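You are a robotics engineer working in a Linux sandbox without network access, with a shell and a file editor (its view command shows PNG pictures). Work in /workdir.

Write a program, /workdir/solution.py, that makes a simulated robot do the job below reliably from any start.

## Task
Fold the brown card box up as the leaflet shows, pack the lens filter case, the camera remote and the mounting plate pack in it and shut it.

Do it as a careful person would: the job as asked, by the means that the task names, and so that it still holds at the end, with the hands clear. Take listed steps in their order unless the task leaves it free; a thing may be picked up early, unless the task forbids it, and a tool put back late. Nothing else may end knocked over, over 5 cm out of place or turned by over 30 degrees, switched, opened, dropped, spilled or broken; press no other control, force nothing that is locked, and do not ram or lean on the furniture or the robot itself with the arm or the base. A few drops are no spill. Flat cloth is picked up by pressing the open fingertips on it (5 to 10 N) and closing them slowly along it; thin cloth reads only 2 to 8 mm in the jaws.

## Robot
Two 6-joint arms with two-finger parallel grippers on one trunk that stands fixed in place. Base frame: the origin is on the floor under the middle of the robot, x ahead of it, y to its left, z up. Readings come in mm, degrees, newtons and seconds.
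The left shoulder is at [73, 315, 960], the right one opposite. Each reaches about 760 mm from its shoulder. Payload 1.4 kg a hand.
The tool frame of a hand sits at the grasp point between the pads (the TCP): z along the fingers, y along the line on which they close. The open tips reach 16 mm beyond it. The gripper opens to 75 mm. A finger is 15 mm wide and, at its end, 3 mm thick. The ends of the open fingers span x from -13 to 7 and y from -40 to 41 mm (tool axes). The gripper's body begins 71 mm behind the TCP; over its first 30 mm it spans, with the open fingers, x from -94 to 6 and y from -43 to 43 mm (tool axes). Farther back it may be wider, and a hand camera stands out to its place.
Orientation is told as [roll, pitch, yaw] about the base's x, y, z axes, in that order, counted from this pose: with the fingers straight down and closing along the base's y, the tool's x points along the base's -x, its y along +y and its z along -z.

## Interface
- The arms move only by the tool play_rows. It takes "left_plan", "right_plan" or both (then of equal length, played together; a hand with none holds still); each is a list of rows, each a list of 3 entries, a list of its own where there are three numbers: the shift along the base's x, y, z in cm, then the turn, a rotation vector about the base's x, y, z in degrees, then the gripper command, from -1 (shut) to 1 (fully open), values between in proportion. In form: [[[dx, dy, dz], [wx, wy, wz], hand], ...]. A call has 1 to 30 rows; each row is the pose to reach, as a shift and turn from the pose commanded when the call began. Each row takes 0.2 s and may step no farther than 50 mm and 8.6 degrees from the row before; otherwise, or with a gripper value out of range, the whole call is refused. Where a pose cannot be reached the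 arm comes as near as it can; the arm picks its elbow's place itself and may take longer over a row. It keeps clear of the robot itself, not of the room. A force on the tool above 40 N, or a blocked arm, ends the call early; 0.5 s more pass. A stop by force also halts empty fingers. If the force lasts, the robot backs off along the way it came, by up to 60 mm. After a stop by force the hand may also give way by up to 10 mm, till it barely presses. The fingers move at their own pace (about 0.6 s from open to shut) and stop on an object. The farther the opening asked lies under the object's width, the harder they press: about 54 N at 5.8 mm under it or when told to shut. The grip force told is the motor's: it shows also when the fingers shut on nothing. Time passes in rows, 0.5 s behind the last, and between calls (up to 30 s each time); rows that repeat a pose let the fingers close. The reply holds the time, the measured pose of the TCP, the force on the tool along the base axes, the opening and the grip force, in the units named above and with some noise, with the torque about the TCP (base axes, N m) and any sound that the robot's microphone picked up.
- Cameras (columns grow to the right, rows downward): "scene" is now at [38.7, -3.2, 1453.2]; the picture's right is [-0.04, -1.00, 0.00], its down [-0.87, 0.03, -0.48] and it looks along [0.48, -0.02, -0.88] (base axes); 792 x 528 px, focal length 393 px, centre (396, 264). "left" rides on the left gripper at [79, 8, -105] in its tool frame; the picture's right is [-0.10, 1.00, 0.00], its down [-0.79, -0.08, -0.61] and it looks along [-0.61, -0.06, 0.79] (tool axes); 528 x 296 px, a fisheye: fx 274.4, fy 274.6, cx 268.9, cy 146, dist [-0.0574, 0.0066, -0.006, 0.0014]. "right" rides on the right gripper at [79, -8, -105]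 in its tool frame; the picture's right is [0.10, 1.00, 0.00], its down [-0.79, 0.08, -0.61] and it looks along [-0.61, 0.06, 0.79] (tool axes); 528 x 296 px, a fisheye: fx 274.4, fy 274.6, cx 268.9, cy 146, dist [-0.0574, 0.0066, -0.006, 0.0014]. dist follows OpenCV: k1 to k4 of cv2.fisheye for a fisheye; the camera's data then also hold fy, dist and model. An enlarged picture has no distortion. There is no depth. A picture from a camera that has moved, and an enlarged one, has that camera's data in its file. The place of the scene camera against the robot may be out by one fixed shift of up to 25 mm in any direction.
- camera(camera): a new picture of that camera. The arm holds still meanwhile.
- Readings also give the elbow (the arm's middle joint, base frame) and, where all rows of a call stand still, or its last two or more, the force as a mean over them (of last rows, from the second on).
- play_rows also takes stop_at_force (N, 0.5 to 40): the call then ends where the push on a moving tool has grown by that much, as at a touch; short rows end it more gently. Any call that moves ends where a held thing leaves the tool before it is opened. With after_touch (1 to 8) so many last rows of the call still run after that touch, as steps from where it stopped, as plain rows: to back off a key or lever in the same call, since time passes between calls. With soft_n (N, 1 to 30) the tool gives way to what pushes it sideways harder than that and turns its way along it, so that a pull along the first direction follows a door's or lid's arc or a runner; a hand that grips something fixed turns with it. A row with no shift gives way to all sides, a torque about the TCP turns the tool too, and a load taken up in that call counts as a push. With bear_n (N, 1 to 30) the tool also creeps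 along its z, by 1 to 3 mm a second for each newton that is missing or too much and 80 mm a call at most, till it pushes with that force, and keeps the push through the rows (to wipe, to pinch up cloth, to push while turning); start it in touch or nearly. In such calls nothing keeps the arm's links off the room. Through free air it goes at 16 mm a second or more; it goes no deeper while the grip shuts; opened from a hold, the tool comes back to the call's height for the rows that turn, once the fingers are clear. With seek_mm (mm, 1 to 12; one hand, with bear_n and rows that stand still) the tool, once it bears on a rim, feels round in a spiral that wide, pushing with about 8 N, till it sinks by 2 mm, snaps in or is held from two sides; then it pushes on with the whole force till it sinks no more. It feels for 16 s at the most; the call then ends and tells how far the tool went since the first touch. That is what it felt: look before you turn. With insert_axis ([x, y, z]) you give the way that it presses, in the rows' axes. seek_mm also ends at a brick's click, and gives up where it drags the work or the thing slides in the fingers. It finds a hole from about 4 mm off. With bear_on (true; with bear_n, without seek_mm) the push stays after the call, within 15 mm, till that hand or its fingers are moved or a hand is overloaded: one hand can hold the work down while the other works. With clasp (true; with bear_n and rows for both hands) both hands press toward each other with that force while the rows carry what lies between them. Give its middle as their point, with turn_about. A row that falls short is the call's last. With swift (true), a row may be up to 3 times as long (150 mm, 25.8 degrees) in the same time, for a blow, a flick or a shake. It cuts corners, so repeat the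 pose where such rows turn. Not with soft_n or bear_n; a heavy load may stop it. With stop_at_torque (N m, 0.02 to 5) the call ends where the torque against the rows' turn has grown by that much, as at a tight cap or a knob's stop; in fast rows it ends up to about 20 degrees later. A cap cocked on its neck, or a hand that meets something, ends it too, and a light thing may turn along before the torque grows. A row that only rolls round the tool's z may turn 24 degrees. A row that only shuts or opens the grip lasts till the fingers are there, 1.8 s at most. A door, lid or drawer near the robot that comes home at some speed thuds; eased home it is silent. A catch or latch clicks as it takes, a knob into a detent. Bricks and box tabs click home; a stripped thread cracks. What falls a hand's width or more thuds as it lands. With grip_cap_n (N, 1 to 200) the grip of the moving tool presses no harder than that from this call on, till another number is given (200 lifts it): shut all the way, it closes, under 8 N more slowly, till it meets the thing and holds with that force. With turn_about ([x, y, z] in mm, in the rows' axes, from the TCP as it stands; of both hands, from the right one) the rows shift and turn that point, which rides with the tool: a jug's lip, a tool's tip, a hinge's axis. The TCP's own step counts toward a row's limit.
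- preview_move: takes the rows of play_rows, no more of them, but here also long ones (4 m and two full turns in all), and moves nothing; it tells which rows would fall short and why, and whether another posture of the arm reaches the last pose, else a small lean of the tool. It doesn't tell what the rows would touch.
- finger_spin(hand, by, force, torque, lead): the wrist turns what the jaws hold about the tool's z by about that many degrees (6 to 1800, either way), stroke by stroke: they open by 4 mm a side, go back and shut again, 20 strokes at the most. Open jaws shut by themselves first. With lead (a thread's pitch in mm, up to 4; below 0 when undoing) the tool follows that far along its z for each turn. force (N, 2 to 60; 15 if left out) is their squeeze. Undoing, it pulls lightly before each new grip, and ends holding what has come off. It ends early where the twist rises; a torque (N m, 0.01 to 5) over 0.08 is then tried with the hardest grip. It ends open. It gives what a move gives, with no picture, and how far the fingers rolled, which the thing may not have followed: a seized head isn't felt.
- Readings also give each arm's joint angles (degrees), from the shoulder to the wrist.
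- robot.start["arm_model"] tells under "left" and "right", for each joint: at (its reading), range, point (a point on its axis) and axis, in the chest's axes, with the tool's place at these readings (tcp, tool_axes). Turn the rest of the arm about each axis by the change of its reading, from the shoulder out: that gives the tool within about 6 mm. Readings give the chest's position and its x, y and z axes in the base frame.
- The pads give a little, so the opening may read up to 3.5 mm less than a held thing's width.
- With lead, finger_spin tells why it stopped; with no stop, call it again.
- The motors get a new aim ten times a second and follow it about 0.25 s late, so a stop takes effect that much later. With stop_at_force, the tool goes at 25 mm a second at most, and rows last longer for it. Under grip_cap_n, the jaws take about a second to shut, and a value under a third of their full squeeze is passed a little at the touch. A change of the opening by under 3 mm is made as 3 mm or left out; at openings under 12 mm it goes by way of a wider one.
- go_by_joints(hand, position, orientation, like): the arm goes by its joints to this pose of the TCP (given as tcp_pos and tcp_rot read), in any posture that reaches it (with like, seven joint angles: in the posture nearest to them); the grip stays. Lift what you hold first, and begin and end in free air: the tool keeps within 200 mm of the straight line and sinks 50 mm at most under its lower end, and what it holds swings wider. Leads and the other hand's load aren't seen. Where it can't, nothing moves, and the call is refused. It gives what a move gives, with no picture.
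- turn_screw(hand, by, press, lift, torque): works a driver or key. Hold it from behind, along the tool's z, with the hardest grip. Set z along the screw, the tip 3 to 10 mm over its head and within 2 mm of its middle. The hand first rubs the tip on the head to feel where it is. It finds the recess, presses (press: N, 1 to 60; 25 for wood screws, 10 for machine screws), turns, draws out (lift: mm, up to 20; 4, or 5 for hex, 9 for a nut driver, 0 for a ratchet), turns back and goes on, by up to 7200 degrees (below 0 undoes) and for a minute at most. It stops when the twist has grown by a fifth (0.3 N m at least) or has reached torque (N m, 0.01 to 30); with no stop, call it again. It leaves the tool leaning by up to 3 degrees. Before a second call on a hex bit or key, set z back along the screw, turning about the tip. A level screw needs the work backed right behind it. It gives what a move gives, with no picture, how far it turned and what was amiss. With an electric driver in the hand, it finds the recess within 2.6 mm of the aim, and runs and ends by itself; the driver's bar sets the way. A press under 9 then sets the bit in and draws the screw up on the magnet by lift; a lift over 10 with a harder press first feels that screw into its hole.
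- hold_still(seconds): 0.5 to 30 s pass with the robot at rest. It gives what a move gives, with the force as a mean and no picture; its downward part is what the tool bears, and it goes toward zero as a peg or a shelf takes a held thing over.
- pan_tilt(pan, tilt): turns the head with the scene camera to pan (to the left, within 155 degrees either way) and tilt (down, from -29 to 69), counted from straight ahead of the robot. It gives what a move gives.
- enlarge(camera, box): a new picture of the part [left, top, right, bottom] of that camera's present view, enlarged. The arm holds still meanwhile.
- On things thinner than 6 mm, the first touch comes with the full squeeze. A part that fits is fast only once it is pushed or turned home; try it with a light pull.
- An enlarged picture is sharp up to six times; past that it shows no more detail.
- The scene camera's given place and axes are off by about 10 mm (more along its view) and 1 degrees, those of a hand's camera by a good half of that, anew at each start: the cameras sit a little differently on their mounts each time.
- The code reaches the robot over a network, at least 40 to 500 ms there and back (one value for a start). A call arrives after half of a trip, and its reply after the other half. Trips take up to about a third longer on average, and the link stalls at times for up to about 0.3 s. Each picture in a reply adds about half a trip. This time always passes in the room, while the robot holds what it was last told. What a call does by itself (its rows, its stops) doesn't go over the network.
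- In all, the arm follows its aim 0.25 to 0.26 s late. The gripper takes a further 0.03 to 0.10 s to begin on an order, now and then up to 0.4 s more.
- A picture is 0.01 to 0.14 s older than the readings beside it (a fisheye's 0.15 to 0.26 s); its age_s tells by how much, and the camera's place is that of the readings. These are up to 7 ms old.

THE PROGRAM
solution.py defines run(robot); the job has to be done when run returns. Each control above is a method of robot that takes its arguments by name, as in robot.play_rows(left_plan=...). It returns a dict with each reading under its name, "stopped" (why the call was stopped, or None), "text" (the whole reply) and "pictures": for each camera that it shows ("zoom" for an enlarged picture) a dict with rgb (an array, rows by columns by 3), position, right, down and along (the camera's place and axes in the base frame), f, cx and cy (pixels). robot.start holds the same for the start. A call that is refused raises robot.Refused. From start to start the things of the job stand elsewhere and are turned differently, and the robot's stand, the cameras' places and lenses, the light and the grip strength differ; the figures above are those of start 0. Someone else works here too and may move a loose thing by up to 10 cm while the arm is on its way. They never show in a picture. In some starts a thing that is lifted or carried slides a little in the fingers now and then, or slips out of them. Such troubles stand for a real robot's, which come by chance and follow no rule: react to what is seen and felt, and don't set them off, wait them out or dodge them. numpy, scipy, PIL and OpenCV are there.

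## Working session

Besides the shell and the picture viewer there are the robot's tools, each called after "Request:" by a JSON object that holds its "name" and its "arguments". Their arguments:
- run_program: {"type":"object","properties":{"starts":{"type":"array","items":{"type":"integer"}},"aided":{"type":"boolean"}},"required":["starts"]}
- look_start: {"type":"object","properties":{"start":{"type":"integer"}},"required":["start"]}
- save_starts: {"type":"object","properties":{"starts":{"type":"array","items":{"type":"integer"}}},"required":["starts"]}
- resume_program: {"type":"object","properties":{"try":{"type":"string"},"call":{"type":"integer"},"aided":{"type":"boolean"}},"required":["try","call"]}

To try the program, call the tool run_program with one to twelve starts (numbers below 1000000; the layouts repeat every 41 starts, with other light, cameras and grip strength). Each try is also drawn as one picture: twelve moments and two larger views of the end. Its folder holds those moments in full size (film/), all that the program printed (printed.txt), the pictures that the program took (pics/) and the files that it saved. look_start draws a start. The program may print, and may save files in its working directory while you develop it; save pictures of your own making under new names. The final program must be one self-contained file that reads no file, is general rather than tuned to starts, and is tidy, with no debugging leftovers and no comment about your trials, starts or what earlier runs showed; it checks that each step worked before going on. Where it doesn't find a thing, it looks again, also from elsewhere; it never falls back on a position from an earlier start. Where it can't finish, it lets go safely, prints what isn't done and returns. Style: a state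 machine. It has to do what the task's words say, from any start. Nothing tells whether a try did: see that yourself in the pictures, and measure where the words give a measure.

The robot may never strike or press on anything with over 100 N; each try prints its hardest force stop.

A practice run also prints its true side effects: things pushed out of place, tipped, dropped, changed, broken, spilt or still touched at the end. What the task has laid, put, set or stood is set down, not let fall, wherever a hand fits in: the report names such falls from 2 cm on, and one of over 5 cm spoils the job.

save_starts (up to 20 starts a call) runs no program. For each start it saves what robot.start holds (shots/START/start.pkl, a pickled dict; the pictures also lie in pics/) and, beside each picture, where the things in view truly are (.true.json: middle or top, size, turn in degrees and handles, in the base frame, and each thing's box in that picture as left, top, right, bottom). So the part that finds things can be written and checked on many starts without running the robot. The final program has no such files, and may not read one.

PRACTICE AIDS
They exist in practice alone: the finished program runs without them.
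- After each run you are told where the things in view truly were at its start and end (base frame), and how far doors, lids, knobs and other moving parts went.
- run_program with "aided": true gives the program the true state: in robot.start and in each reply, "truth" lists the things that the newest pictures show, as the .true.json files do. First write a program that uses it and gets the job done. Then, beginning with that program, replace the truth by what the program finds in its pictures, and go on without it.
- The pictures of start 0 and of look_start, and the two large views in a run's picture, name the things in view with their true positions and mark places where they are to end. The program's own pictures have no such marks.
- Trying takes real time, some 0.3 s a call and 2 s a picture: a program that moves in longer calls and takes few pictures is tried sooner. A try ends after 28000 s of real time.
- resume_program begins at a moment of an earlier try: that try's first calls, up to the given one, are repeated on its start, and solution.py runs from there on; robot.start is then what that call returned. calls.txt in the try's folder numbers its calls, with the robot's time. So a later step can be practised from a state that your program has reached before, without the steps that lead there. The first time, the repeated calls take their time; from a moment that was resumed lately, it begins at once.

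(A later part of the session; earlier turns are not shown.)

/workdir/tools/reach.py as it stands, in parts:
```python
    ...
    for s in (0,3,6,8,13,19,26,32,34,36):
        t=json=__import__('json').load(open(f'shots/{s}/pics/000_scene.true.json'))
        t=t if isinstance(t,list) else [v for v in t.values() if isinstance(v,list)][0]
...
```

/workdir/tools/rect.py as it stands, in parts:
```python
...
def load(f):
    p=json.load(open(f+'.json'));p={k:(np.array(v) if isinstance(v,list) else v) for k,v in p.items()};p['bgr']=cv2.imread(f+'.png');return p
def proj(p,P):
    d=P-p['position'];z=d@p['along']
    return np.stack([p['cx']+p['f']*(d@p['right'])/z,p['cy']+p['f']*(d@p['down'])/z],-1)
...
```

```bash
cd /workdir; cat dev/fold10.py; for e in 9 13 14 15 17 19 23 22; do echo "## e$e"; cat dev/e$e.py; done; cat tools/S tools/L tools/R tools/mont.py tools/rect.py
```

```text
def tailpt(c4,c5,s,d): return A(0,1.5)+59.1*d2(c4)+s*d2(c4+c5)+d*d2(c4+c5+90)
def tail(g,a=0):
    B=g.box(); return Crease(g,'right',B.P(a,-91.6,0),B.V(0,1,0),59,0,1,'back wall')
def tp(s,T,ph,w,F=(0,0)): return aim(s.h,s.at(*T)+s.bias,handR(s.inw,ph,s.beta,s.cam),w,TIP,s.inw*F[0]+UP*F[1],s.at(*T))
def backwall(g,top=50):
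    s=tail(g); f=g.T['lid flap']['now']; B=g.box()
    H=hold(g,'left',0,25,12,(0,15))
    def p(th,r,w,F=0): return tp(s,tailpt(th,0,173,0)+r*d2(th+f),th+f-90,w,F*d2(th+90))
    log('reach',[reach('right',[p(t,28,0)[:2]]) for t in(0,25,top)])
    g.joints('right',p(0,90,40)); s.go(p(0,70,40),hold=1); s.bias=g.servo('right',p(0,70,40),n=1)
    s.go(p(0,26,40),hold=1); s.go(p(0,26,0),hold=2,grip_cap_n=200); s.st('grip')
    for tt in((5,10,15,20),(30,40,top)):
        s.go(*[p(t,26,0,1.5) for t in tt],step=25); s.st('lift')
    g.zoom(B.P(0,-100,60),600)
    r=(top-14)*.6
    s.go(*[p(t,26,0) for t in np.linspace(top,r,4)[1:]],step=25); s.go((None,None,grip(30)),p(r,85,30)); s.st('free')
    c=g.T['back wall']['now']; e=tailpt(c,0,173,0)
    log('reach',[reach('right',[tp(s,x,-45,0)[:2]]) for x in(e+A(-30,-30),tailpt(90,0,145,0),tailpt(90,45,145,0),tailpt(90,90,145,0))])
    s.go(tp(s,e+A(-40,80),0,0),tp(s,e+A(-50,0),-45,0),tp(s,e+A(-10,-35),-45,0),hold=1); s.st('behind')
    def q(c4,c5,F): return tp(s,tailpt(c4,c5,145,-4-28*max(0,np.tan(np.radians(50-c4-c5)))),-45,0,F*d2(c4+c5+90))
    for cc in((c,30,40,50),(60,70,80,90)):
        s.go(*[q(x,0,1.2) for x in cc],step=25); s.st('push')
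    s.go(q(90,4,1.5),hold=20); s.st('held'); g.zoom(B.P(0,-100,60),600)
    s.go(*[q(x,0,0) for x in(80,70,60,50,40)]); s.st('back')
    s.go(tp(s,tailpt(45,0,230,-30),-30,0))
    unhold(g,'left',H); look(g,700)
def seed(g,**k):
    for n,v in {'right side':89,'left side':89,'lid flap':96,'back wall':0,'lid':0}.items(): g.T.setdefault(n,{'now':v})
def choose(s,poses,betas=(0,10,-10,20,-20,30,-30,40,-40),cams=(1,-1),wb=.15):
    o=[]
    for s.cam in cams:
        for s.beta in betas:
            m,a=reach(s.h,[p[:2] for p in poses()]); o.append((abs(s.beta)*wb+min(a,30)+max(0,15-m)*.5,s.cam,s.beta,m,a))
    _,s.cam,s.beta,m,a=min(o); log('choose',s.cam,s.beta,m,a); return m
def backwall(g,top=55):
    s=tail(g); f=g.T['lid flap']['now']; B=g.box()
    H=hold(g,'left',0,25,12,(0,15))
    def p(th,r,w,F=0): c5=min(th*.42,8); return tp(s,tailpt(th-c5,c5,173,0)+r*d2(th+f),th+f-90-th*.12,w,F*d2(th+90))
    choose(s,lambda:[p(0,80,0),p(0,26,0),p(25,26,0),p(top,26,0),p(20,75,0)])
    g.joints('right',p(0,80,40)); s.go(p(0,70,40),hold=1); s.bias=g.servo('right',p(0,70,40),n=1)
    s.go(p(0,26,40),hold=1); s.go(p(0,26,0),hold=2,grip_cap_n=200); s.st('grip')
    for tt in((5,10,15,20),(30,40,top)):
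        s.go(*[p(t,26,0,1.5) for t in tt],step=25,hold=1); s.st('lift')
    g.zoom(B.P(0,-100,60),600)
    r=(top-8-14)*.55
    s.go(*[p(t,26,0) for t in np.linspace(top,r,4)[1:]],step=25); s.go((None,None,grip(30)),p(r,75,30)); s.st('free')
    g.call('camera',camera='scene')
    c=r; e=tailpt(c,0,173,0); up=p(r,75,0)
    def q(c4,c5,F): return tp(s,tailpt(c4,c5,145,-4-28*max(0,np.tan(np.radians(50-c4-c5)))),-45,0,F*d2(c4+c5+90))
    choose(s,lambda:[tp(s,e+A(-10,-35),-45,0),q(50,0,0),q(90,0,0)],cams=(s.cam,))
    s.go(tp(s,e+A(-40,70),0,0),tp(s,e+A(-50,0),-45,0),tp(s,e+A(-10,-35),-45,0),hold=1); s.st('behind')
    for cc in((c,30,40,50),(60,70,80,90)):
        s.go(*[q(x,0,1.2) for x in cc],step=25); s.st('push')
    s.go(q(90,7,1.5),hold=20); s.st('held'); g.zoom(B.P(0,-100,60),600)
    s.go(*[q(x,0,0) for x in(80,70,60,50,40)]); s.st('back')
    s.go(tp(s,tailpt(45,0,200,-40),-45,0))
    unhold(g,'left',H); look(g,700)
def back2(g,c4,c5):
    s=tail(g); B=g.box()
    H=hold(g,'left',0,25,12,(0,25))
    def q(c4,c5,F,ph=-65,d=-4): return tp(s,tailpt(c4,c5,40,d),ph,0,F*d2(c4+c5+90))
    choose(s,lambda:[q(c4,c5,0),q(90,c5,0),tp(s,A(-220,60),-65,0)])
    g.joints('right',tp(s,A(-240,130),-40,0))
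    s.go(tp(s,A(-220,55),-65,0),hold=1); s.st('behind')
    s.go(q(c4,c5,0),step=25); s.st('touch')
    for cc in((30,40,50),(60,70,80,90)):
        s.go(*[q(x,c5,2) for x in cc],step=15); s.st('push')
    s.go(q(90,c5,3),hold=20); s.st('held'); g.zoom(B.P(0,-100,60),600)
    s.go(*[q(x,c5,0) for x in(80,70,60,50,40)],tp(s,A(-130,90),-55,0),tp(s,A(-160,200),-20,0)); s.st('back')
    unhold(g,'left',H); look(g,700)
def shut(g,c4,c5):
    s=tail(g); B=g.box(); f=wall(g,cam=-1)
    def stop(u,z,F=0): return tp(f,A(u,z),-28,0,(F,0))
    choose(f,lambda:[stop(-5,45),stop(-20,110)])
    g.joints('left',stop(-25,110)); f.go(stop(-15,45),hold=1); f.bias=g.servo('left',stop(-15,45),n=1); f.go(stop(-4,45))
    def q(c4,c5,r,ph,F,T=0): return tp(s,tailpt(c4,c5,r,-4),ph,0,F*d2(c4+c5+90)+T*d2(c4+c5))
    choose(s,lambda:[q(c4,c5,50,-55,0),q(90,c5,60,-50,0),q(90,60,100,-30,0),q(90,90,140,-10,0)])
    g.joints('right',tp(s,A(-170,200),-20,0)); s.go(tp(s,A(-120,95),-55,0),q(c4,c5,50,-55,0)); s.st('behind')
    s.go(*[q(x,c5,55,-55,2) for x in np.linspace(c4,90,5)[1:]],step=15); s.st('up'); g.zoom(B.P(0,0,60),500)
    for cc in((40,48),(56,64),(70,),(76,),(82,),(90,)):
        s.go(*[q(90,x,np.interp(x,(30,70),(60,135)),np.interp(x,(30,90),(-50,-10)),np.interp(x,(30,70),(3.5,2.5)),1) for x in cc],step=12,hold=1); s.st('c5 %d'%cc[-1])
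        if cc[-1] in(64,76,90): g.zoom(B.P(0,0,60),400)
    s.go(q(90,90,135,-10,8),hold=10); s.st('press'); g.zoom(B.P(0,0,60),400)
    s.go(q(90,90,135,-10,0),q(90,60,135,-10,0),step=8); s.st('off'); g.zoom(B.P(0,0,60),400)
    f.go(stop(-25,110)); look(g,400)
def shut(g):
    s=tail(g); B=g.box(); f=wall(g,cam=-1)
    def stop(u,z,F=0,ph=-28): return tp(f,A(u,z),ph,0,(F,0))
    choose(f,lambda:[stop(-5,45),stop(-20,110),stop(12,75,0,-45)])
    g.joints('left',stop(-25,110)); f.go(stop(-15,45),hold=1); f.bias=g.servo('left',stop(-15,45),n=1); f.go(stop(-4,45))
    def q(c5,r,ph,F,T=0): return tp(s,tailpt(90,c5,r,-4),ph,0,F*d2(180+c5)+T*d2(90+c5))
    choose(s,lambda:[tp(s,A(-120,100),-50,0),q(40,70,-45,0),q(60,100,-30,0),q(90,120,-25,0)])
    g.joints('right',tp(s,A(-170,200),-20,0)); s.go(tp(s,A(-120,110),-50,0),tp(s,A(-60,110),-50,0,(1,0)),q(35,75,-45,2),step=20); s.st('up')
    for cc in((45,54),(62,68,73)):
        s.go(*[q(x,np.interp(x,(35,70),(75,115)),np.interp(x,(35,90),(-45,-25)),np.interp(x,(35,70),(2.5,2)),.5) for x in cc],step=12,hold=1); s.st('c5 %d'%cc[-1])
    g.zoom(B.P(0,0,60),400)
    f.go(stop(-12,50),stop(-15,80,0,-45),stop(0,76,0,-45),stop(14,76,2,-45),step=12,hold=2); f.st('poke'); g.zoom(B.P(0,0,60),400)
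    s.go(q(79,115,-27,2),hold=2); s.st('in')
    f.go(stop(-20,85,0,-45),stop(-60,150))
    s.go(q(85,115,-25,3),q(90,115,-25,4),hold=2); s.st('down'); g.zoom(B.P(0,0,60),400)
    s.go(q(90,115,-25,12),hold=10); s.st('press'); g.zoom(B.P(0,0,60),400)
    s.go(q(90,115,-25,0),q(80,115,-25,0),step=6,hold=2); s.st('off'); g.zoom(B.P(0,0,60),400)
    s.go(q(60,115,-25,0),step=10); s.st('off')
    look(g,400)
def backwall(g,top=58):
    s=tail(g); f=g.T['lid flap']['now']; B=g.box()
    H=hold(g,'left',0,25,12,(0,25))
    def p(th,r,w,F=0): c5=min(th*.42,8); return tp(s,tailpt(th-c5,c5,173,0)+r*d2(th+f),th+f-90-th*.08,w,F*d2(th+90))
    choose(s,lambda:[p(0,80,0),p(0,26,0),p(25,26,0),p(top,26,0),p(20,75,0)])
    g.joints('right',p(0,80,40)); s.go(p(0,70,40),hold=1); s.bias=g.servo('right',p(0,70,40),n=1)
    s.go(p(0,26,40),hold=1); s.go(p(0,26,0),hold=2,grip_cap_n=200); s.st('grip')
    s.go(*[p(t,26,0,1.5) for t in np.linspace(0,top,9)[1:]],step=25,hold=5); s.st('lift')
    r=(top-8-14)*.55
    s.go(*[p(t,26,0) for t in np.linspace(top,r,4)[1:]],step=25); s.go((None,None,grip(30)),p(r,75,30)); s.st('free')
    def q(th,F=0,k=0):
        T=tailpt(th,0,173,-2)-42*d2(max(th,44))+k*d2(th); return tp(s,T,-65+max(0,th-44)*.4,0,F*d2(th+90))
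    def v(c5,F): return tp(s,tailpt(90,c5,135,-4),-45,0,F*d2(180+c5))
    choose(s,lambda:[q(r-5),q(50),q(90),v(30,0)],cams=(s.cam,))
    e=tailpt(r,0,173,0)
    s.go(tp(s,e+A(-40,70),0,0),tp(s,e+A(-50,0),-55,0),tp(s,e+A(-20,-40),-65,0),q(r-4),hold=1); s.st('behind')
    for cc in((r,30,40,50),(60,70,80,90)):
        s.go(*[q(x,1.2,(x-r)*.08) for x in cc],step=25); s.st('push')
    s.go(v(12,2.5),v(24,2),v(32,1.5),hold=10); s.st('held'); g.zoom(B.P(0,-100,60),600)
    s.go(v(15,0),*[q(x) for x in(90,75,60)],tp(s,A(-170,220),-20,0)); s.st('back')
    unhold(g,'left',H); look(g,700)
def shut(g,r=45):
    s=tail(g); B=g.box(); f=wall(g,cam=-1)
    H=hold(g,'left',0,25,10,(0,25))
    def stop(u,z,F=0,ph=-28): return tp(f,A(u,z),ph,0,(F,0))
    choose(f,lambda:[stop(-5,45),stop(-20,110),stop(12,75,0,-45)])
    def q(th,F=0,k=0):
        T=tailpt(th,0,173,-2)-42*d2(max(th,44))+k*d2(th); return tp(s,T,-65+max(0,th-44)*.4,0,F*d2(th+90))
    def v(c5,F,T=0): return tp(s,tailpt(90,c5,135,-4),np.interp(c5,(20,90),(-45,-20)),0,F*d2(180+c5)+T*d2(90+c5))
    choose(s,lambda:[q(25),q(50),q(90),v(30,0),v(90,0)])
    e=tailpt(r,0,173,0)
    g.joints('right',tp(s,e+A(-80,40),-45,0)); s.go(q(r-18),hold=1); s.st('behind')
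    s.go(*[q(x,1.2,(x-r)*.08) for x in np.linspace(r,90,6)],v(12,2),v(24,2),step=25); s.st('up')
    g.move(left=[aim('left',B.P(0,25,15),H[1],0),aim('left',B.P(0,70,95),H[1],0)])
    g.joints('left',stop(-25,100)); f.go(stop(-15,45),hold=1); f.bias=g.servo('left',stop(-15,45),n=1); f.go(stop(-4,45))
    for cc in((34,42),(48,54),(62,68,72)):
        s.go(*[v(x,2,.5) for x in cc],step=12,hold=1); s.st('c5 %d'%cc[-1]); g.zoom(B.P(0,0,60),400)
    f.go(stop(-12,50),stop(-25,80,0,-45),stop(-10,76,0,-45),stop(10,76,2,-45),step=12,hold=2); f.st('poke'); g.zoom(B.P(0,0,60),400)
    s.go(v(78,2),hold=2); s.st('in')
    f.go(stop(-20,85,0,-45),stop(-60,150))
    s.go(v(85,3),v(90,4),hold=2); s.st('down'); g.zoom(B.P(0,0,60),400)
    s.go(v(90,12),hold=10); s.st('press')
    s.go(v(90,0),v(80,0),step=6,hold=2); s.st('off'); g.zoom(B.P(0,0,60),400)
    s.go((s.g.cmd['right'][0]+UP*120,None),step=15); s.st('off')
    look(g,400)
def shut(g,r=45):
    s=tail(g); B=g.box(); f=wall(g,cam=-1)
    def stop(u,z,ph,w,F=0): return two(f,A(u,z)+max(w,.01)*d2(180+ph),A(u,z),(F,0))
    choose(f,lambda:[stop(-14,100,0,36),stop(-2,30,0,10),stop(-2,30,-35,36),stop(-45,90,-35,36),stop(22,100,-55,0)])
    g.joints('left',stop(-14,100,0,36)); f.go(stop(-14,75,0,36),hold=1); f.bias=g.servo('left',stop(-14,75,0,36),n=1)
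    f.go(stop(-14,30,0,36)); f.go((None,None,-1),hold=4,grip_cap_n=15); f.st('grip')
    def q(th,F=0,k=0):
        T=tailpt(th,0,173,-2)-42*d2(max(th,44))+k*d2(th); return tp(s,T,-65+max(0,th-44)*.4,0,F*d2(th+90))
    def v(c5,F,T=0): return tp(s,tailpt(90,c5,135,-4),np.interp(c5,(20,90),(-45,-20)),0,F*d2(180+c5)+T*d2(90+c5))
    choose(s,lambda:[q(25),q(50),q(90),v(30,0),v(90,0)])
    e=tailpt(r,0,173,0)
    g.joints('right',tp(s,e+A(-80,40),-45,0)); s.go(q(r-18),hold=1); s.st('behind')
    s.go(*[q(x,1.2,(x-r)*.08) for x in np.linspace(r,90,6)],v(12,2),v(22,2),step=25); s.st('up')
    f.go(stop(-2,30,-5,14,1),stop(-2,30,-15,22,1),stop(-2,30,-25,30,1),stop(-2,30,-35,36,1)); f.st('roll')
    for cc in((34,42),(48,54)):
        s.go(*[v(x,1.5,.3) for x in cc],step=12,hold=1); s.st('c5 %d'%cc[-1]); g.zoom(B.P(0,0,60),400)
    f.go(stop(-45,90,-35,36),stop(-30,100,-55,0))
    s.go(v(60,1.5),v(64,1.5),step=12,hold=1); s.st('c5 64'); g.zoom(B.P(0,0,60),400)
    f.go(stop(0,102,-55,0),stop(20,102,-55,0,3),step=12,hold=1); f.st('poke'); g.zoom(B.P(0,0,60),400)
    g.move(left=[stop(17,86,-55,0,3),stop(13,72,-55,0,3)],right=[v(71,2),v(79,2)],step=8,hold=2); s.st('in')
    f.go(stop(-20,85,-55,0),stop(-60,150,-35,0))
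    s.go(v(85,4),v(90,6),hold=2); s.st('down'); g.zoom(B.P(0,0,60),400)
    s.go(v(90,12),hold=10); s.st('press')
    s.go(v(90,0),v(80,0),step=6,hold=2); s.st('off'); g.zoom(B.P(0,0,60),400)
    s.go((s.g.cmd['right'][0]+UP*120,None),step=15); s.st('off')
    look(g,400)
def shut(g,r=45):
    s=tail(g); B=g.box(); f=wall(g,cam=-1)
    def stop(u,z,ph,w,F=0): return two(f,A(u,z)+max(w,.01)*d2(180+ph),A(u,z),(F,0))
    choose(f,lambda:[stop(-14,100,0,36),stop(-2,30,0,10),stop(-2,30,-35,36),stop(-45,90,-35,36),stop(22,70,-37,0)])
    g.joints('left',stop(-14,100,0,36)); f.go(stop(-14,75,0,36),hold=1); f.bias=g.servo('left',stop(-14,75,0,36),n=1)
    f.go(stop(-14,30,0,36)); f.go((None,None,-1),hold=4,grip_cap_n=15); f.st('grip')
    def q(u,z,ph,w,F=(0,0),at=None): return two(s,A(u,z)+w*d2(180+ph),A(u,z),F,at)
    def v(c5,Fu=1,N=3):
        T2=A(-1.5,48); h=tailpt(90,c5,0,-5.5); d=d2(90+c5); k=d@(T2-h); r=k+np.sqrt(k*k-(T2-h)@(T2-h)+73**2); T1=h+r*d
        return two(s,T1,T2,(Fu,-N),T1)
    choose(s,lambda:[q(-200,28,-68,30),q(-100,28,-68,50),v(20),v(90)])
    g.joints('right',q(-250,110,-45,30)); s.go(q(-230,28,-68,30),hold=1); s.bias=g.servo('right',q(-230,28,-68,30),n=1); s.st('behind')
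    s.go(q(-120,28,-68,40),q(-75,35,-68,60,(1,0)),q(-40,44,-68,73,(2,0)),v(20,4,0),step=20,hold=1); s.st('up'); g.zoom(B.P(0,0,60),400)
    f.go(stop(-2,30,-5,14,2),stop(-2,30,-15,22,3),stop(-2,30,-25,30,3),stop(-2,30,-35,36,3)); f.st('roll')
    s.go(*[v(x,3,x/25) for x in(30,40,52)],turn=6,hold=1); s.st('c5 52'); g.zoom(B.P(0,0,60),400)
    g.move(right=[v(55,0,2.5)],left=[stop(-2,30,-35,36,0)])
    f.go(stop(-45,90,-35,36),stop(-20,72,-37,0))
    s.go(v(57,0),turn=5,hold=1); s.st('c5 57'); g.zoom(B.P(0,0,60),400)
    g.move(left=[stop(5,76,-37,0),stop(15,76,-37,0,3),stop(26,73,-37,0,5),stop(36,70,-37,0,5)],right=[v(57,0),v(57,3,4),v(58,5,5),v(60,5,5)],step=10,hold=2); f.st('poke'); s.st('poke'); g.zoom(B.P(0,0,60),400)
    g.move(left=[stop(30,70,-37,0,4),stop(24,70,-37,0,4)],right=[v(66,4,5),v(72,4,5)],turn=3,hold=1); s.st('in'); f.st('in')
    g.move(left=[stop(19,70,-37,0,4)],right=[v(80,4,6)],turn=3,hold=2); s.st('in'); f.st('in')
    g.move(left=[stop(5,72,-37,0,2),stop(-20,80,-37,0),stop(-60,130,-35,0)],right=[v(85,2,7),v(88,0,8)],step=15)
    s.st('down'); g.zoom(B.P(0,0,60),400)
    s.go(v(92,0,15),hold=10); s.st('press')
    s.go(v(90,0,0),(v(88,0,0)[0]+UP*25-s.inw*8,None),step=8,hold=2); s.st('off'); g.zoom(B.P(0,0,60),400)
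    s.go((s.g.cmd['right'][0]+UP*120,None),step=25); s.st('off')
    look(g,400)
## e9
def run(robot):
    g=Rig(robot); out=[]
    try:
        place(g,Box((400,170),8))
        for name in('right side','left side','inner wall'):
            for k in range(3):
                g.call('camera',camera='scene'); r=pry(crease(g,name)); print(name,r)
                if r[1]>=12: break
        g.joints('left',PARK['left']); g.call('camera',camera='scene')
    except robot.Refused as e: log('REFUSED',e)
    print(g.angles())
## e13
def run(robot):
    g=Rig(robot); g.call('camera',camera='scene'); g.T.setdefault('left side',{'now':20})
    try:
        side(g,'right side',8); side(g,'left side',25)
        g.joints('left',PARK['left']); g.call('camera',camera='scene')
    except robot.Refused as e: log('REFUSED',e)
    print(g.angles())
## e14
def run(robot):
    g=Rig(robot); g.call('camera',camera='scene'); g.T.setdefault('left side',{'now':80}); g.T.setdefault('right side',{'now':80})
    try:
        H=(g.pt('right'),g.R('right')); g.cmd['right'][:2]=aim('right',*H,F=-UP*9)[:2]
        for sa,sb in((1,-1),(-1,-1)): ear(g,'left',sa,sb)
        unhold(g,'right',H); look(g)
    except robot.Refused as e: log('REFUSED',e)
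    print(g.angles())
## e15
def run(robot):
    g=Rig(robot); g.call('camera',camera='scene'); g.T.setdefault('left side',{'now':80}); g.T.setdefault('right side',{'now':80})
    try:
        C=crease(g,'inner wall',('left',),keys=((0,-25,0),(0,0,38),(10,7,38)))
        if grasp(C,17):
            H=hold(g,'right',0,-15,18,(-5,-25),F=(0,3))
            lift(g,hinge(C)[1]); front2(front1(g)); unhold(g,'right',H); look(g)
    except robot.Refused as e: log('REFUSED',e)
    print(g.angles())
## e17
def run(robot):
    g=Rig(robot); g.call('camera',camera='scene'); g.T.setdefault('left side',{'now':80}); g.T.setdefault('right side',{'now':80})
    try:
        front2(front1(g)); g.move(right=[(g.pos('right')+UP*100,None)]); look(g)
    except robot.Refused as e: log('REFUSED',e)
    print(g.angles())
## e19
def run(robot):
    g=Rig(robot); g.call('camera',camera='scene')
    try:
        carry(g,'left',-1,Box((450,50),-15)); look(g,700)
        for name in('right lid wing','left lid wing','lid flap'):
            for k in range(3):
                g.call('camera',camera='scene'); r=pry(crease(g,name,('right',))); print(name,r)
                if r[1]>=14: break
            g.call('camera',camera='scene'); side(g,name,5,('right',)); park(g)
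        look(g,700)
    except robot.Refused as e: log('REFUSED',e)
    print(g.angles())
## e23
def run(robot):
    g=Rig(robot); seed(g); g.call('camera',camera='scene'); g.T['lid flap']={'now':80}
    try:
        for name in('left lid wing','right lid wing'):
            g.call('camera',camera='scene'); deep(g,name,156,hold=5,hands=('right',)); park(g)
        g.call('camera',camera='scene')
        carry(g,'left',-1,Box((410,130),0)); look(g,700)
        backwall(g)
        shut(g)
    except robot.Refused as e: log('REFUSED',e)
    print(g.angles())
## e22
def run(robot):
    g=Rig(robot); seed(g); g.call('camera',camera='scene')
    try:
        shut(g)
    except robot.Refused as e: log('REFUSED',e)
    print(g.angles())
#!/bin/bash
cd /workdir; tools/R $1 | sed -E 's/ (lbe|rbe|lfe|rfe|fw|iw|wt|ls|rs)[=~][0-9]+//g'
#!/bin/bash
# L [start] : log of the newest run
cd /workdir; d=$(ls -d runs/*start$1* | tail -1); [ -n "$1" ] && d=$(ls -d runs/*start$1 runs/*start$1_* 2>/dev/null | sort | tail -1); echo $d; cut -c1-230 $d/log.txt
#!/bin/bash
# log of the newest run, last call, montage of its own zooms
cd /workdir; tools/L $1; d=$(ls -d runs/* | tail -1); tail -1 $d/calls.txt; date
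import cv2,numpy as np,glob,sys,os
# usage: mont.py rundir pattern cols width [indices]
cv2.imwrite('view/a.png',np.zeros((8,8,3),np.uint8)); d=sys.argv[1]
if d=='last': d=sorted(glob.glob('runs/*'))[-1]
elif not os.path.isdir(d): d=sorted(glob.glob(f'runs/{d}*'))[-1]
fs=sorted(glob.glob(f'{d}/{sys.argv[2]}'),key=lambda f:os.path.basename(f))
cols=int(sys.argv[3]);w=int(sys.argv[4])
if len(sys.argv)>5: fs=eval('fs[%s]'%sys.argv[5]) if ':' in sys.argv[5] else [fs[int(i)] for i in sys.argv[5].split(',')]
ims=[]
for f in fs:
    im=cv2.imread(f)
    if not ims: h=int(w*im.shape[0]/im.shape[1])
    im=cv2.resize(im,(w,h),interpolation=cv2.INTER_AREA);cv2.putText(im,os.path.basename(f)[:-4],(4,16),0,.5,(0,0,255),2);ims.append(im)
while len(ims)%cols: ims.append(ims[0]*0)
cv2.imwrite('view/a.png',np.vstack([np.hstack(ims[i:i+cols]) for i in range(0,len(ims),cols)]));print(d,len(fs))
import json,numpy as np,cv2,sys
def load(f):
    p=json.load(open(f+'.json'));p={k:(np.array(v) if isinstance(v,list) else v) for k,v in p.items()};p['bgr']=cv2.imread(f+'.png');return p
def proj(p,P):
    d=P-p['position'];z=d@p['along']
    return np.stack([p['cx']+p['f']*(d@p['right'])/z,p['cy']+p['f']*(d@p['down'])/z],-1)
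if __name__=='__main__':
    a=np.radians(-171.85);c=np.array([519,156,743.])
    ex=np.array([np.cos(a),np.sin(a),0]);ey=np.array([-np.sin(a),np.cos(a),0])
    S=2.4
    Y,X=np.meshgrid(np.arange(-250,410,1/S),np.arange(-180,180,1/S))
    P=c+X[...,None]*ex+Y[...,None]*ey
    out=None
    for i in ('009','010','011'):
        p=load(f'runs/004_start0/pics/{i}_zoom');uv=proj(p,P).astype(np.float32)
        im=cv2.remap(p['bgr'],uv[...,0],uv[...,1],cv2.INTER_CUBIC)
        out=im if out is None else np.where(((uv[...,0]>2)&(uv[...,0]<788)&(uv[...,1]>2)&(uv[...,1]<525))[...,None],im,out)
    for y in range(-250,410,50): cv2.line(out,(int((y+250)*S),0),(int((y+250)*S),12),(0,0,255));cv2.putText(out,str(y),(int((y+250)*S),25),0,.4,(0,0,255))
    for x in range(-150,180,50): cv2.line(out,(0,int((x+180)*S)),(12,int((x+180)*S)),(0,0,255));cv2.putText(out,str(x),(12,int((x+180)*S)),0,.4,(0,0,255))
    cv2.imwrite('view/rect.png',out)
```

View /workdir/view/leaf.png

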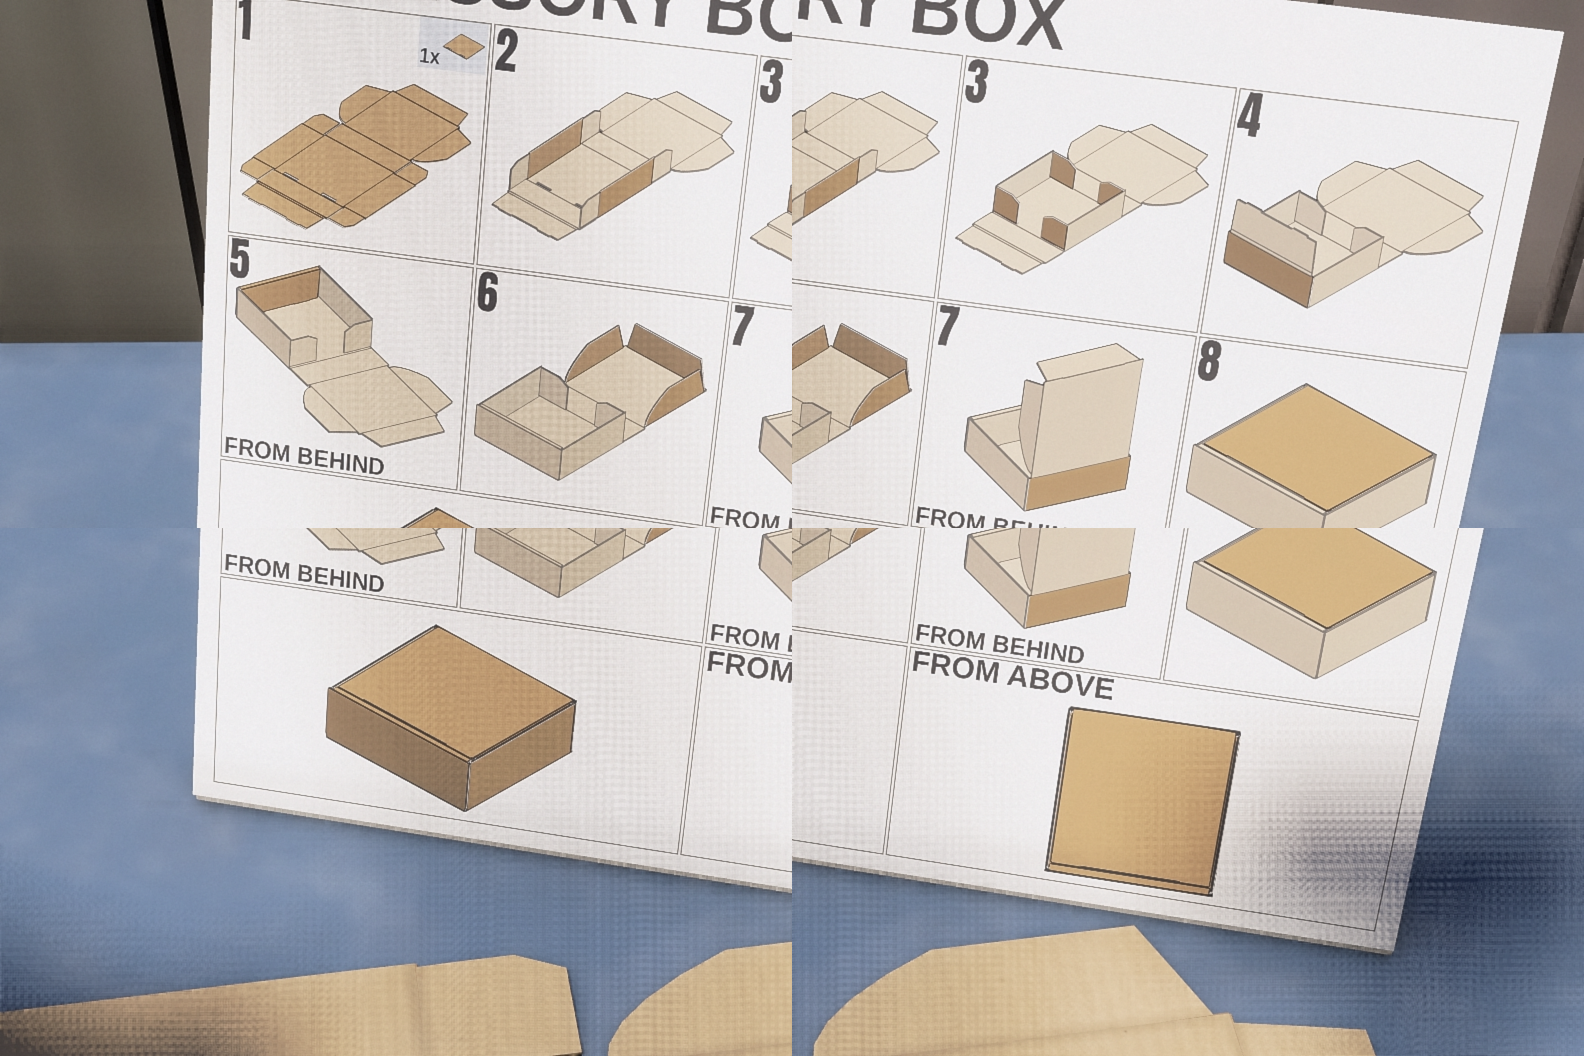

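```bash
cd /workdir; ls runs/066_start14/pics | head -40; ls runs/064_start14/pics | tail -20; python3 - <<'E'
import json
t=json.load(open('shots/14/pics/000_scene.true.json'))
print(json.dumps(t)[:5000])
E
cat runs/066_start14/calls.txt | tail -5; python3 tools/mont.py 064 'pics/*zoom.png' 3 520 -9:
```

```text
470_zoom.json
470_zoom.png
471_scene.json
471_scene.png
481_scene.json
481_scene.png
482_zoom.json
482_zoom.png
485_zoom.json
485_zoom.png
489_zoom.json
489_zoom.png
491_zoom.json
491_zoom.png
495_zoom.json
495_zoom.png
498_zoom.json
498_zoom.png
502_scene.json
502_scene.png
503_zoom.json
503_zoom.png
466_scene.json
466_scene.png
467_zoom.json
467_zoom.png
478_zoom.json
478_zoom.png
480_zoom.json
480_zoom.png
483_zoom.json
483_zoom.png
485_zoom.json
485_zoom.png
489_zoom.json
489_zoom.png
493_zoom.json
493_zoom.png
497_scene.json
497_scene.png
498_zoom.json
498_zoom.png
{"time_s": 0.0, "things": [{"name": "brown card box", "centre": [355.0, 134.0, 741.0], "size": [183.0, 183.0, 3.0], "yaw": -170.0, "tilt": 0, "foot_top_z": [740.0, 743.0], "box": [311, 249, 396, 331]}, {"name": "lens filter case", "centre": [676.0, 185.0, 748.0], "size": [54.0, 54.0, 16.0], "yaw": 150.0, "tilt": 0, "foot_top_z": [740.0, 756.0], "box": [334, 171, 357, 193]}, {"name": "brown card box inside", "top": [356.0, 132.0, 743.0], "size": [156.0, 146.0], "yaw": -170.0}, {"name": "camera remote", "centre": [378.0, 469.0, 748.0], "size": [34.0, 82.0, 16.0], "yaw": -31.0, "tilt": 0, "foot_top_z": [740.0, 756.0], "box": [194, 260, 229, 288]}, {"name": "mounting plate pack", "centre": [622.0, -454.0, 748.0], "size": [44.0, 66.0, 16.0], "yaw": -9.0, "tilt": 0, "foot_top_z": [740.0, 756.0]}, {"name": "brown card box right back ear", "centre": [257.0, -4.0, 741.0], "handles": [[265.0, -25.0, 741.0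]], "moves": "turns", "axis": [-0.98, -0.18, 0.0], "pivot": [251.0, 25.0, 741.0], "now": 0.0, "shut_open": [90.0, 0.0], "box": [395, 317, 425, 345]}, {"name": "brown card box front wall", "centre": [334.0, 253.0, 741.0], "moves": "turns", "axis": [0.98, 0.18, 0.0], "pivot": [339.0, 224.0, 741.0], "now": -0.0, "shut_open": [90.0, 0.0], "box": [285, 259, 313, 336]}, {"name": "brown card box right lid wing", "centre": [290.0, -123.0, 741.0], "handles": [[273.0, -141.0, 741.0]], "moves": "turns", "axis": [-0.18, 0.98, 0.0], "pivot": [312.0, -115.0, 741.0], "now": 0.0, "shut_open": [90.0, 0.0], "box": [425, 303, 494, 332]}, {"name": "brown card box wall top", "centre": [328.0, 285.0, 741.0], "moves": "turns", "axis": [0.98, 0.18, 0.0], "pivot": [328.0, 282.0, 741.0], "now": -0.0, "shut_open": [90.0, 0.0], "box": [282, 263, 287, 334]}, {"name": "brown card box back wall", "centre": [377.0, 14.0, 741.0], "moves": "turns", "axis": [-0.98, -0.18, 0.0], "pivot": [372.0, 44.0, 741.0], "now": -0.0, "shut_open": [90.0, 0.0], "box": [385, 248, 423, 319]}, {"name": "brown card box inner wall", "centre": [322.0, 317.0, 741.0], "handles": [[318.0, 338.0, 741.0]], "moves": "turns", "axis": [0.98, 0.18, 0.0], "pivot": [327.0, 289.0, 741.0], "now": -0.0, "shut_open": [90.0, 0.0], "box": [255, 263, 284, 337]}, {"name": "brown card box right front ear", "centre": [215.0, 228.0, 741.0], "handles": [[215.0, 251.0, 741.0]], "moves": "turns", "axis": [0.98, 0.18, 0.0], "pivot": [220.0, 199.0, 741.0], "now": -0.0, "shut_open": [90.0, 0.0], "box": [286, 332, 315, 359]}, {"name": "brown card box lid", "centre": [397.0, -100.0, 741.0], "moves": "turns", "axis": [-0.98, -0.18, 0.0], "pivot": [382.0, -15.0, 741.0], "now": 0.0, "shut_open": [90.0, 0.0], "box": [414, 247, 497, 314]}, {"name": "brown card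 box left front ear", "centre": [453.0, 271.0, 741.0], "handles": [[438.0, 291.0, 741.0]], "moves": "turns", "axis": [0.98, 0.18, 0.0], "pivot": [459.0, 242.0, 741.0], "now": -0.0, "shut_open": [90.0, 0.0], "box": [288, 239, 312, 261]}, {"name": "brown card box right side", "centre": [236.0, 112.0, 741.0], "moves": "turns", "axis": [-0.18, 0.98, 0.0], "pivot": [265.0, 117.0, 741.0], "now": 0.0, "shut_open": [90.0, 0.0], "box": [314, 319, 399, 358]}, {"name": "brown card box left side", "centre": [474.0, 155.0, 741.0], "moves": "turns", "axis": [0.18, -0.98, 0.0], "pivot": [445.0, 150.0, 741.0], "now": 0.0, "shut_open": [90.0, 0.0], "box": [312, 230, 384, 259]}]}
440 708.8 s play_rows
441 710.0 s go_by_joints
442 711.8 s go_by_joints
443 711.9 s camera
444 712.2 s enlarge
runs/064_start14 9
```

View /workdir/view/a.png

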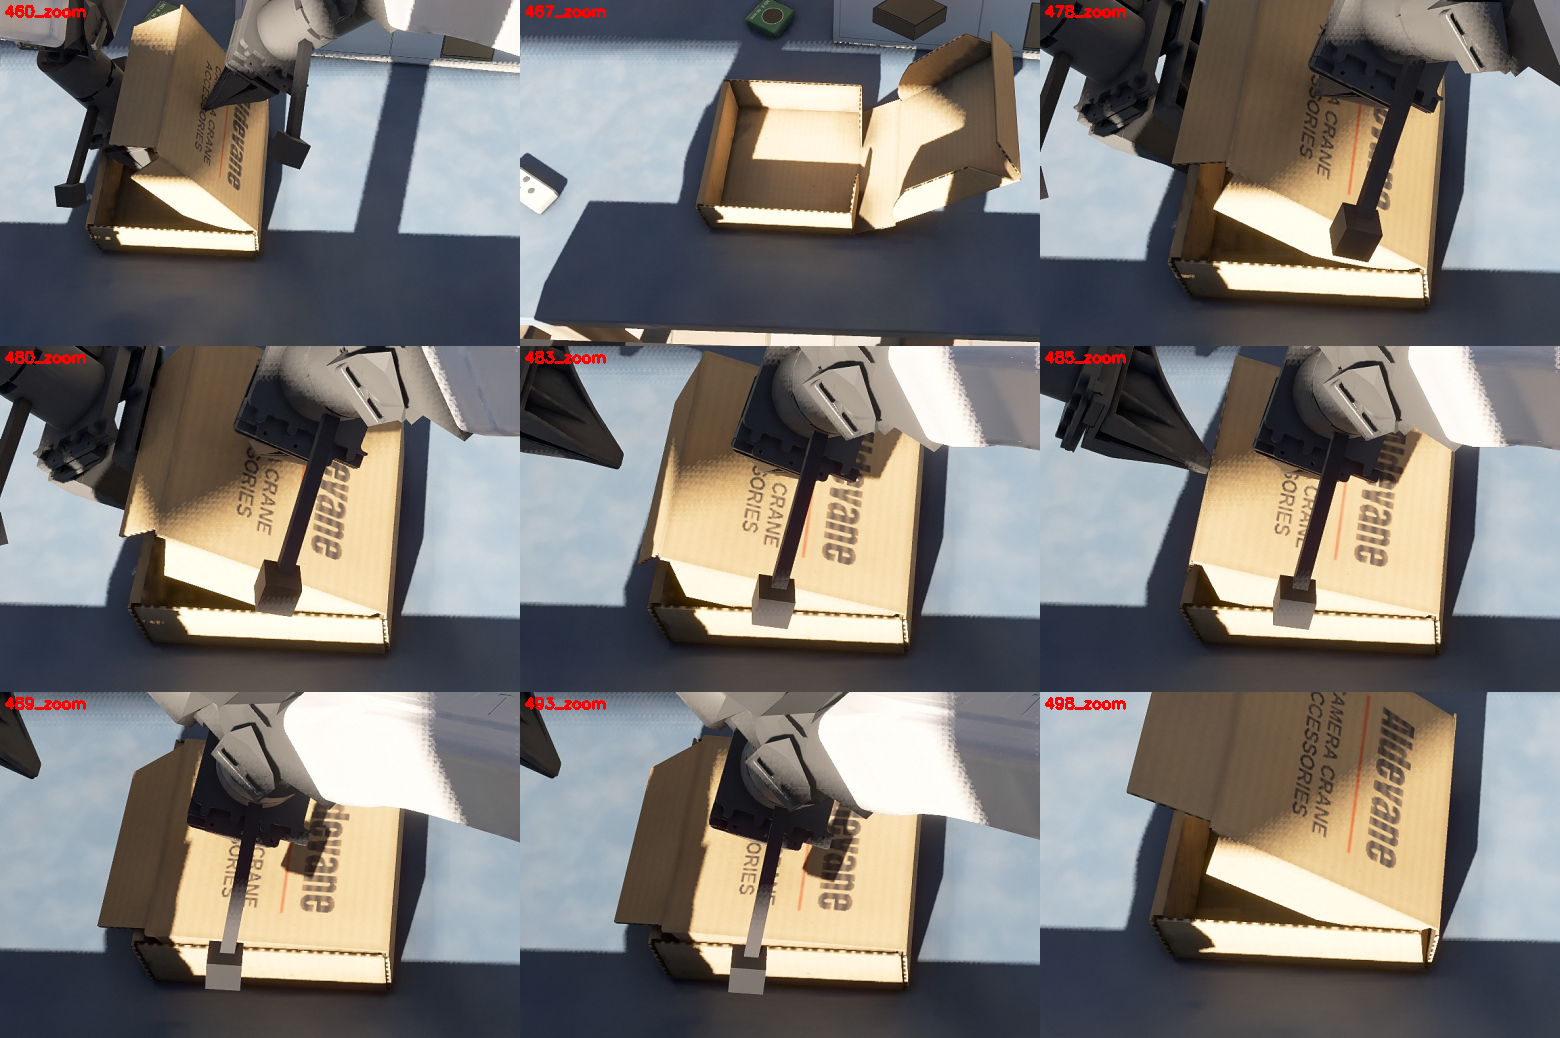

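```bash
cd /workdir; python3 - <<'E'
import json,glob,numpy as np
for s in range(40):
    T={}
    for f in glob.glob(f'shots/{s}/pics/*.true.json'):
        for t in json.load(open(f))['things']: T[t['name']]=t
    def p(n):
        t=T.get(n); return '%4d %4d %4d'%(t['centre'][0],t['centre'][1],(t['yaw']+(360 if n=='brown card box' else 180))%360-180) if t else ' '*14
    others=[n for n in T if not n.startswith('brown') and n not in('lens filter case','camera remote','mounting plate pack')]
    print('%2d'%s,'|'.join(p(n) for n in('brown card box','lens filter case','camera remote','mounting plate pack')),others)
E
```

```text
 0  519  156    8| 445  439 -167| 647  448  176| 424 -384  142 []
 1  521  148   14| 393  519  114| 553  443 -114| 418 -245   61 []
 2  503  108   -7| 374  358  -55| 306  439  -92| 347 -415  140 []
 3  505  -41  -17| 337  188   79| 696  305  -19| 542 -445  100 []
 4  389  118   -5| 432  462  -75| 267  435   30| 581 -362  -85 []
 5  410  126  -31| 436  457  -75| 343  431   -5| 397 -493  132 []
 6  336  125   -3| 558  462 -160| 575  281   -9| 239 -440   27 []
 7  405  128  -24| 425  418  -16| 299  397 -170| 583 -344 -149 []
 8  361  -64 -165| 334  415  -42| 454  312   98| 373 -547 -151 []
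 9  420  140   -8| 357  429    1| 556  402   23| 458 -294  159 []
10  500  165  -31| 383  430   66| 727  372 -159| 471 -377  -74 []
11  480  114    1| 456  398   48| 704  283   36| 435 -397   -1 []
12  434   69   12| 501  413  -25| 324  364 -174| 344 -522  126 []
13  382  173   -2| 218  406  -92| 297  495   -2| 384 -406  107 []
14  355  134   10| 676  185  150| 378  469  -31| 622 -454   -9 []
15  357   23   15| 436  271   69| 612  343  163| 316 -389  -71 []
16  405  115    0| 372  472 -149| 606  312   58| 352 -335  123 []
17  449   -8  -17| 376  298  138| 462  287   22| 471 -529   85 []
18  487  263  -33| 418  542   72| 732  446   -5| 562 -412  -55 []
19  342  105  -18| 288  404  125| 473  435  129| 377 -308 -119 []
20  403  108   -9| 425  408   11| 581  340  125| 485 -477  -54 []
21  463  163   -8| 521  452   44| 387  540  -56| 563 -345  167 []
22  472   70    7| 618  372   60| 661  276  -17| 418 -402 -171 []
23  440   11   -3| 490  355 -106| 646  381   22| 405 -450  142 []
24  399   17   10| 528  400   23| 360  359 -141| 495 -473    7 []
25  484  116   -1| 505  465   26| 716  332 -109| 392 -340  -55 []
26  365  184   16| 243  448 -118| 365  482  -29| 226 -187   41 []
27  377   47  -11| 515  429 -109| 286  415   89| 282 -368   92 []
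28  390  158  -14| 423  426 -108| 536  550  -92| 437 -303  173 []
29  397   16  -10| 532  293  153| 518  419  106| 343 -444  -90 []
30  421   76  -13| 622  358  -97| 381  396   38| 331 -448 -130 []
31  404   88  -34| 288  339 -163| 429  398  -43| 329 -362   12 []
32  508  -26  -13| 457  309  -16| 567  280  141| 611 -524   71 []
33  468   83  -10| 601  336   28| 481  444  -89| 413 -353  -65 []
34  487   70    3| 400  374  108| 643  366   40| 618 -443  -96 []
35  478  124  -10| 492  486 -160| 352  357  -19| 428 -438  157 []
36  486   35    4| 496  339  142| 614  335   13| 561 -392   38 []
37  441   19  -13| 331  250   68| 413  402 -153| 634 -414   86 []
38  532   36    7| 445  319   93| 541  370  108| 547 -438   13 []
39  366  176  -11| 281  405  -87| 272  501  -38| 384 -281   13 []
```

```bash
cd /workdir; cat > tools/top2.py <<'E'
import sys,cv2,numpy as np
sys.path.insert(0,'tools'); from rect import load,proj
S=.22
X,Y=np.meshgrid(np.arange(1150,100,-1/S),np.arange(900,-900,-1/S),indexing='ij')
P=np.stack([X,Y,X*0+740],-1); ims=[]
for s in map(int,sys.argv[1:]):
    p=load(f'shots/{s}/pics/000_scene'); uv=proj(p,P).astype(np.float32)
    im=cv2.remap(p['bgr'],uv[...,0],uv[...,1],cv2.INTER_LINEAR)
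    for x in(200,400,600,800): cv2.line(im,(0,int((1150-x)*S)),(8,int((1150-x)*S)),(0,0,255))
    for y in(-600,-300,0,300,600): cv2.line(im,(int((900-y)*S),im.shape[0]-8),(int((900-y)*S),im.shape[0]),(0,0,255))
    cv2.putText(im,str(s),(10,16),0,.6,(0,0,255),2); ims.append(im)
cv2.imwrite('view/a.png',np.vstack([np.hstack(ims[i:i+4]) for i in range(0,len(ims),4)]))
E
python3 tools/top2.py 0 1 2 3 4 5 6 7 8 10 13 15 17 18 19 21 26 28 32 38
```

```text
(no output)
```

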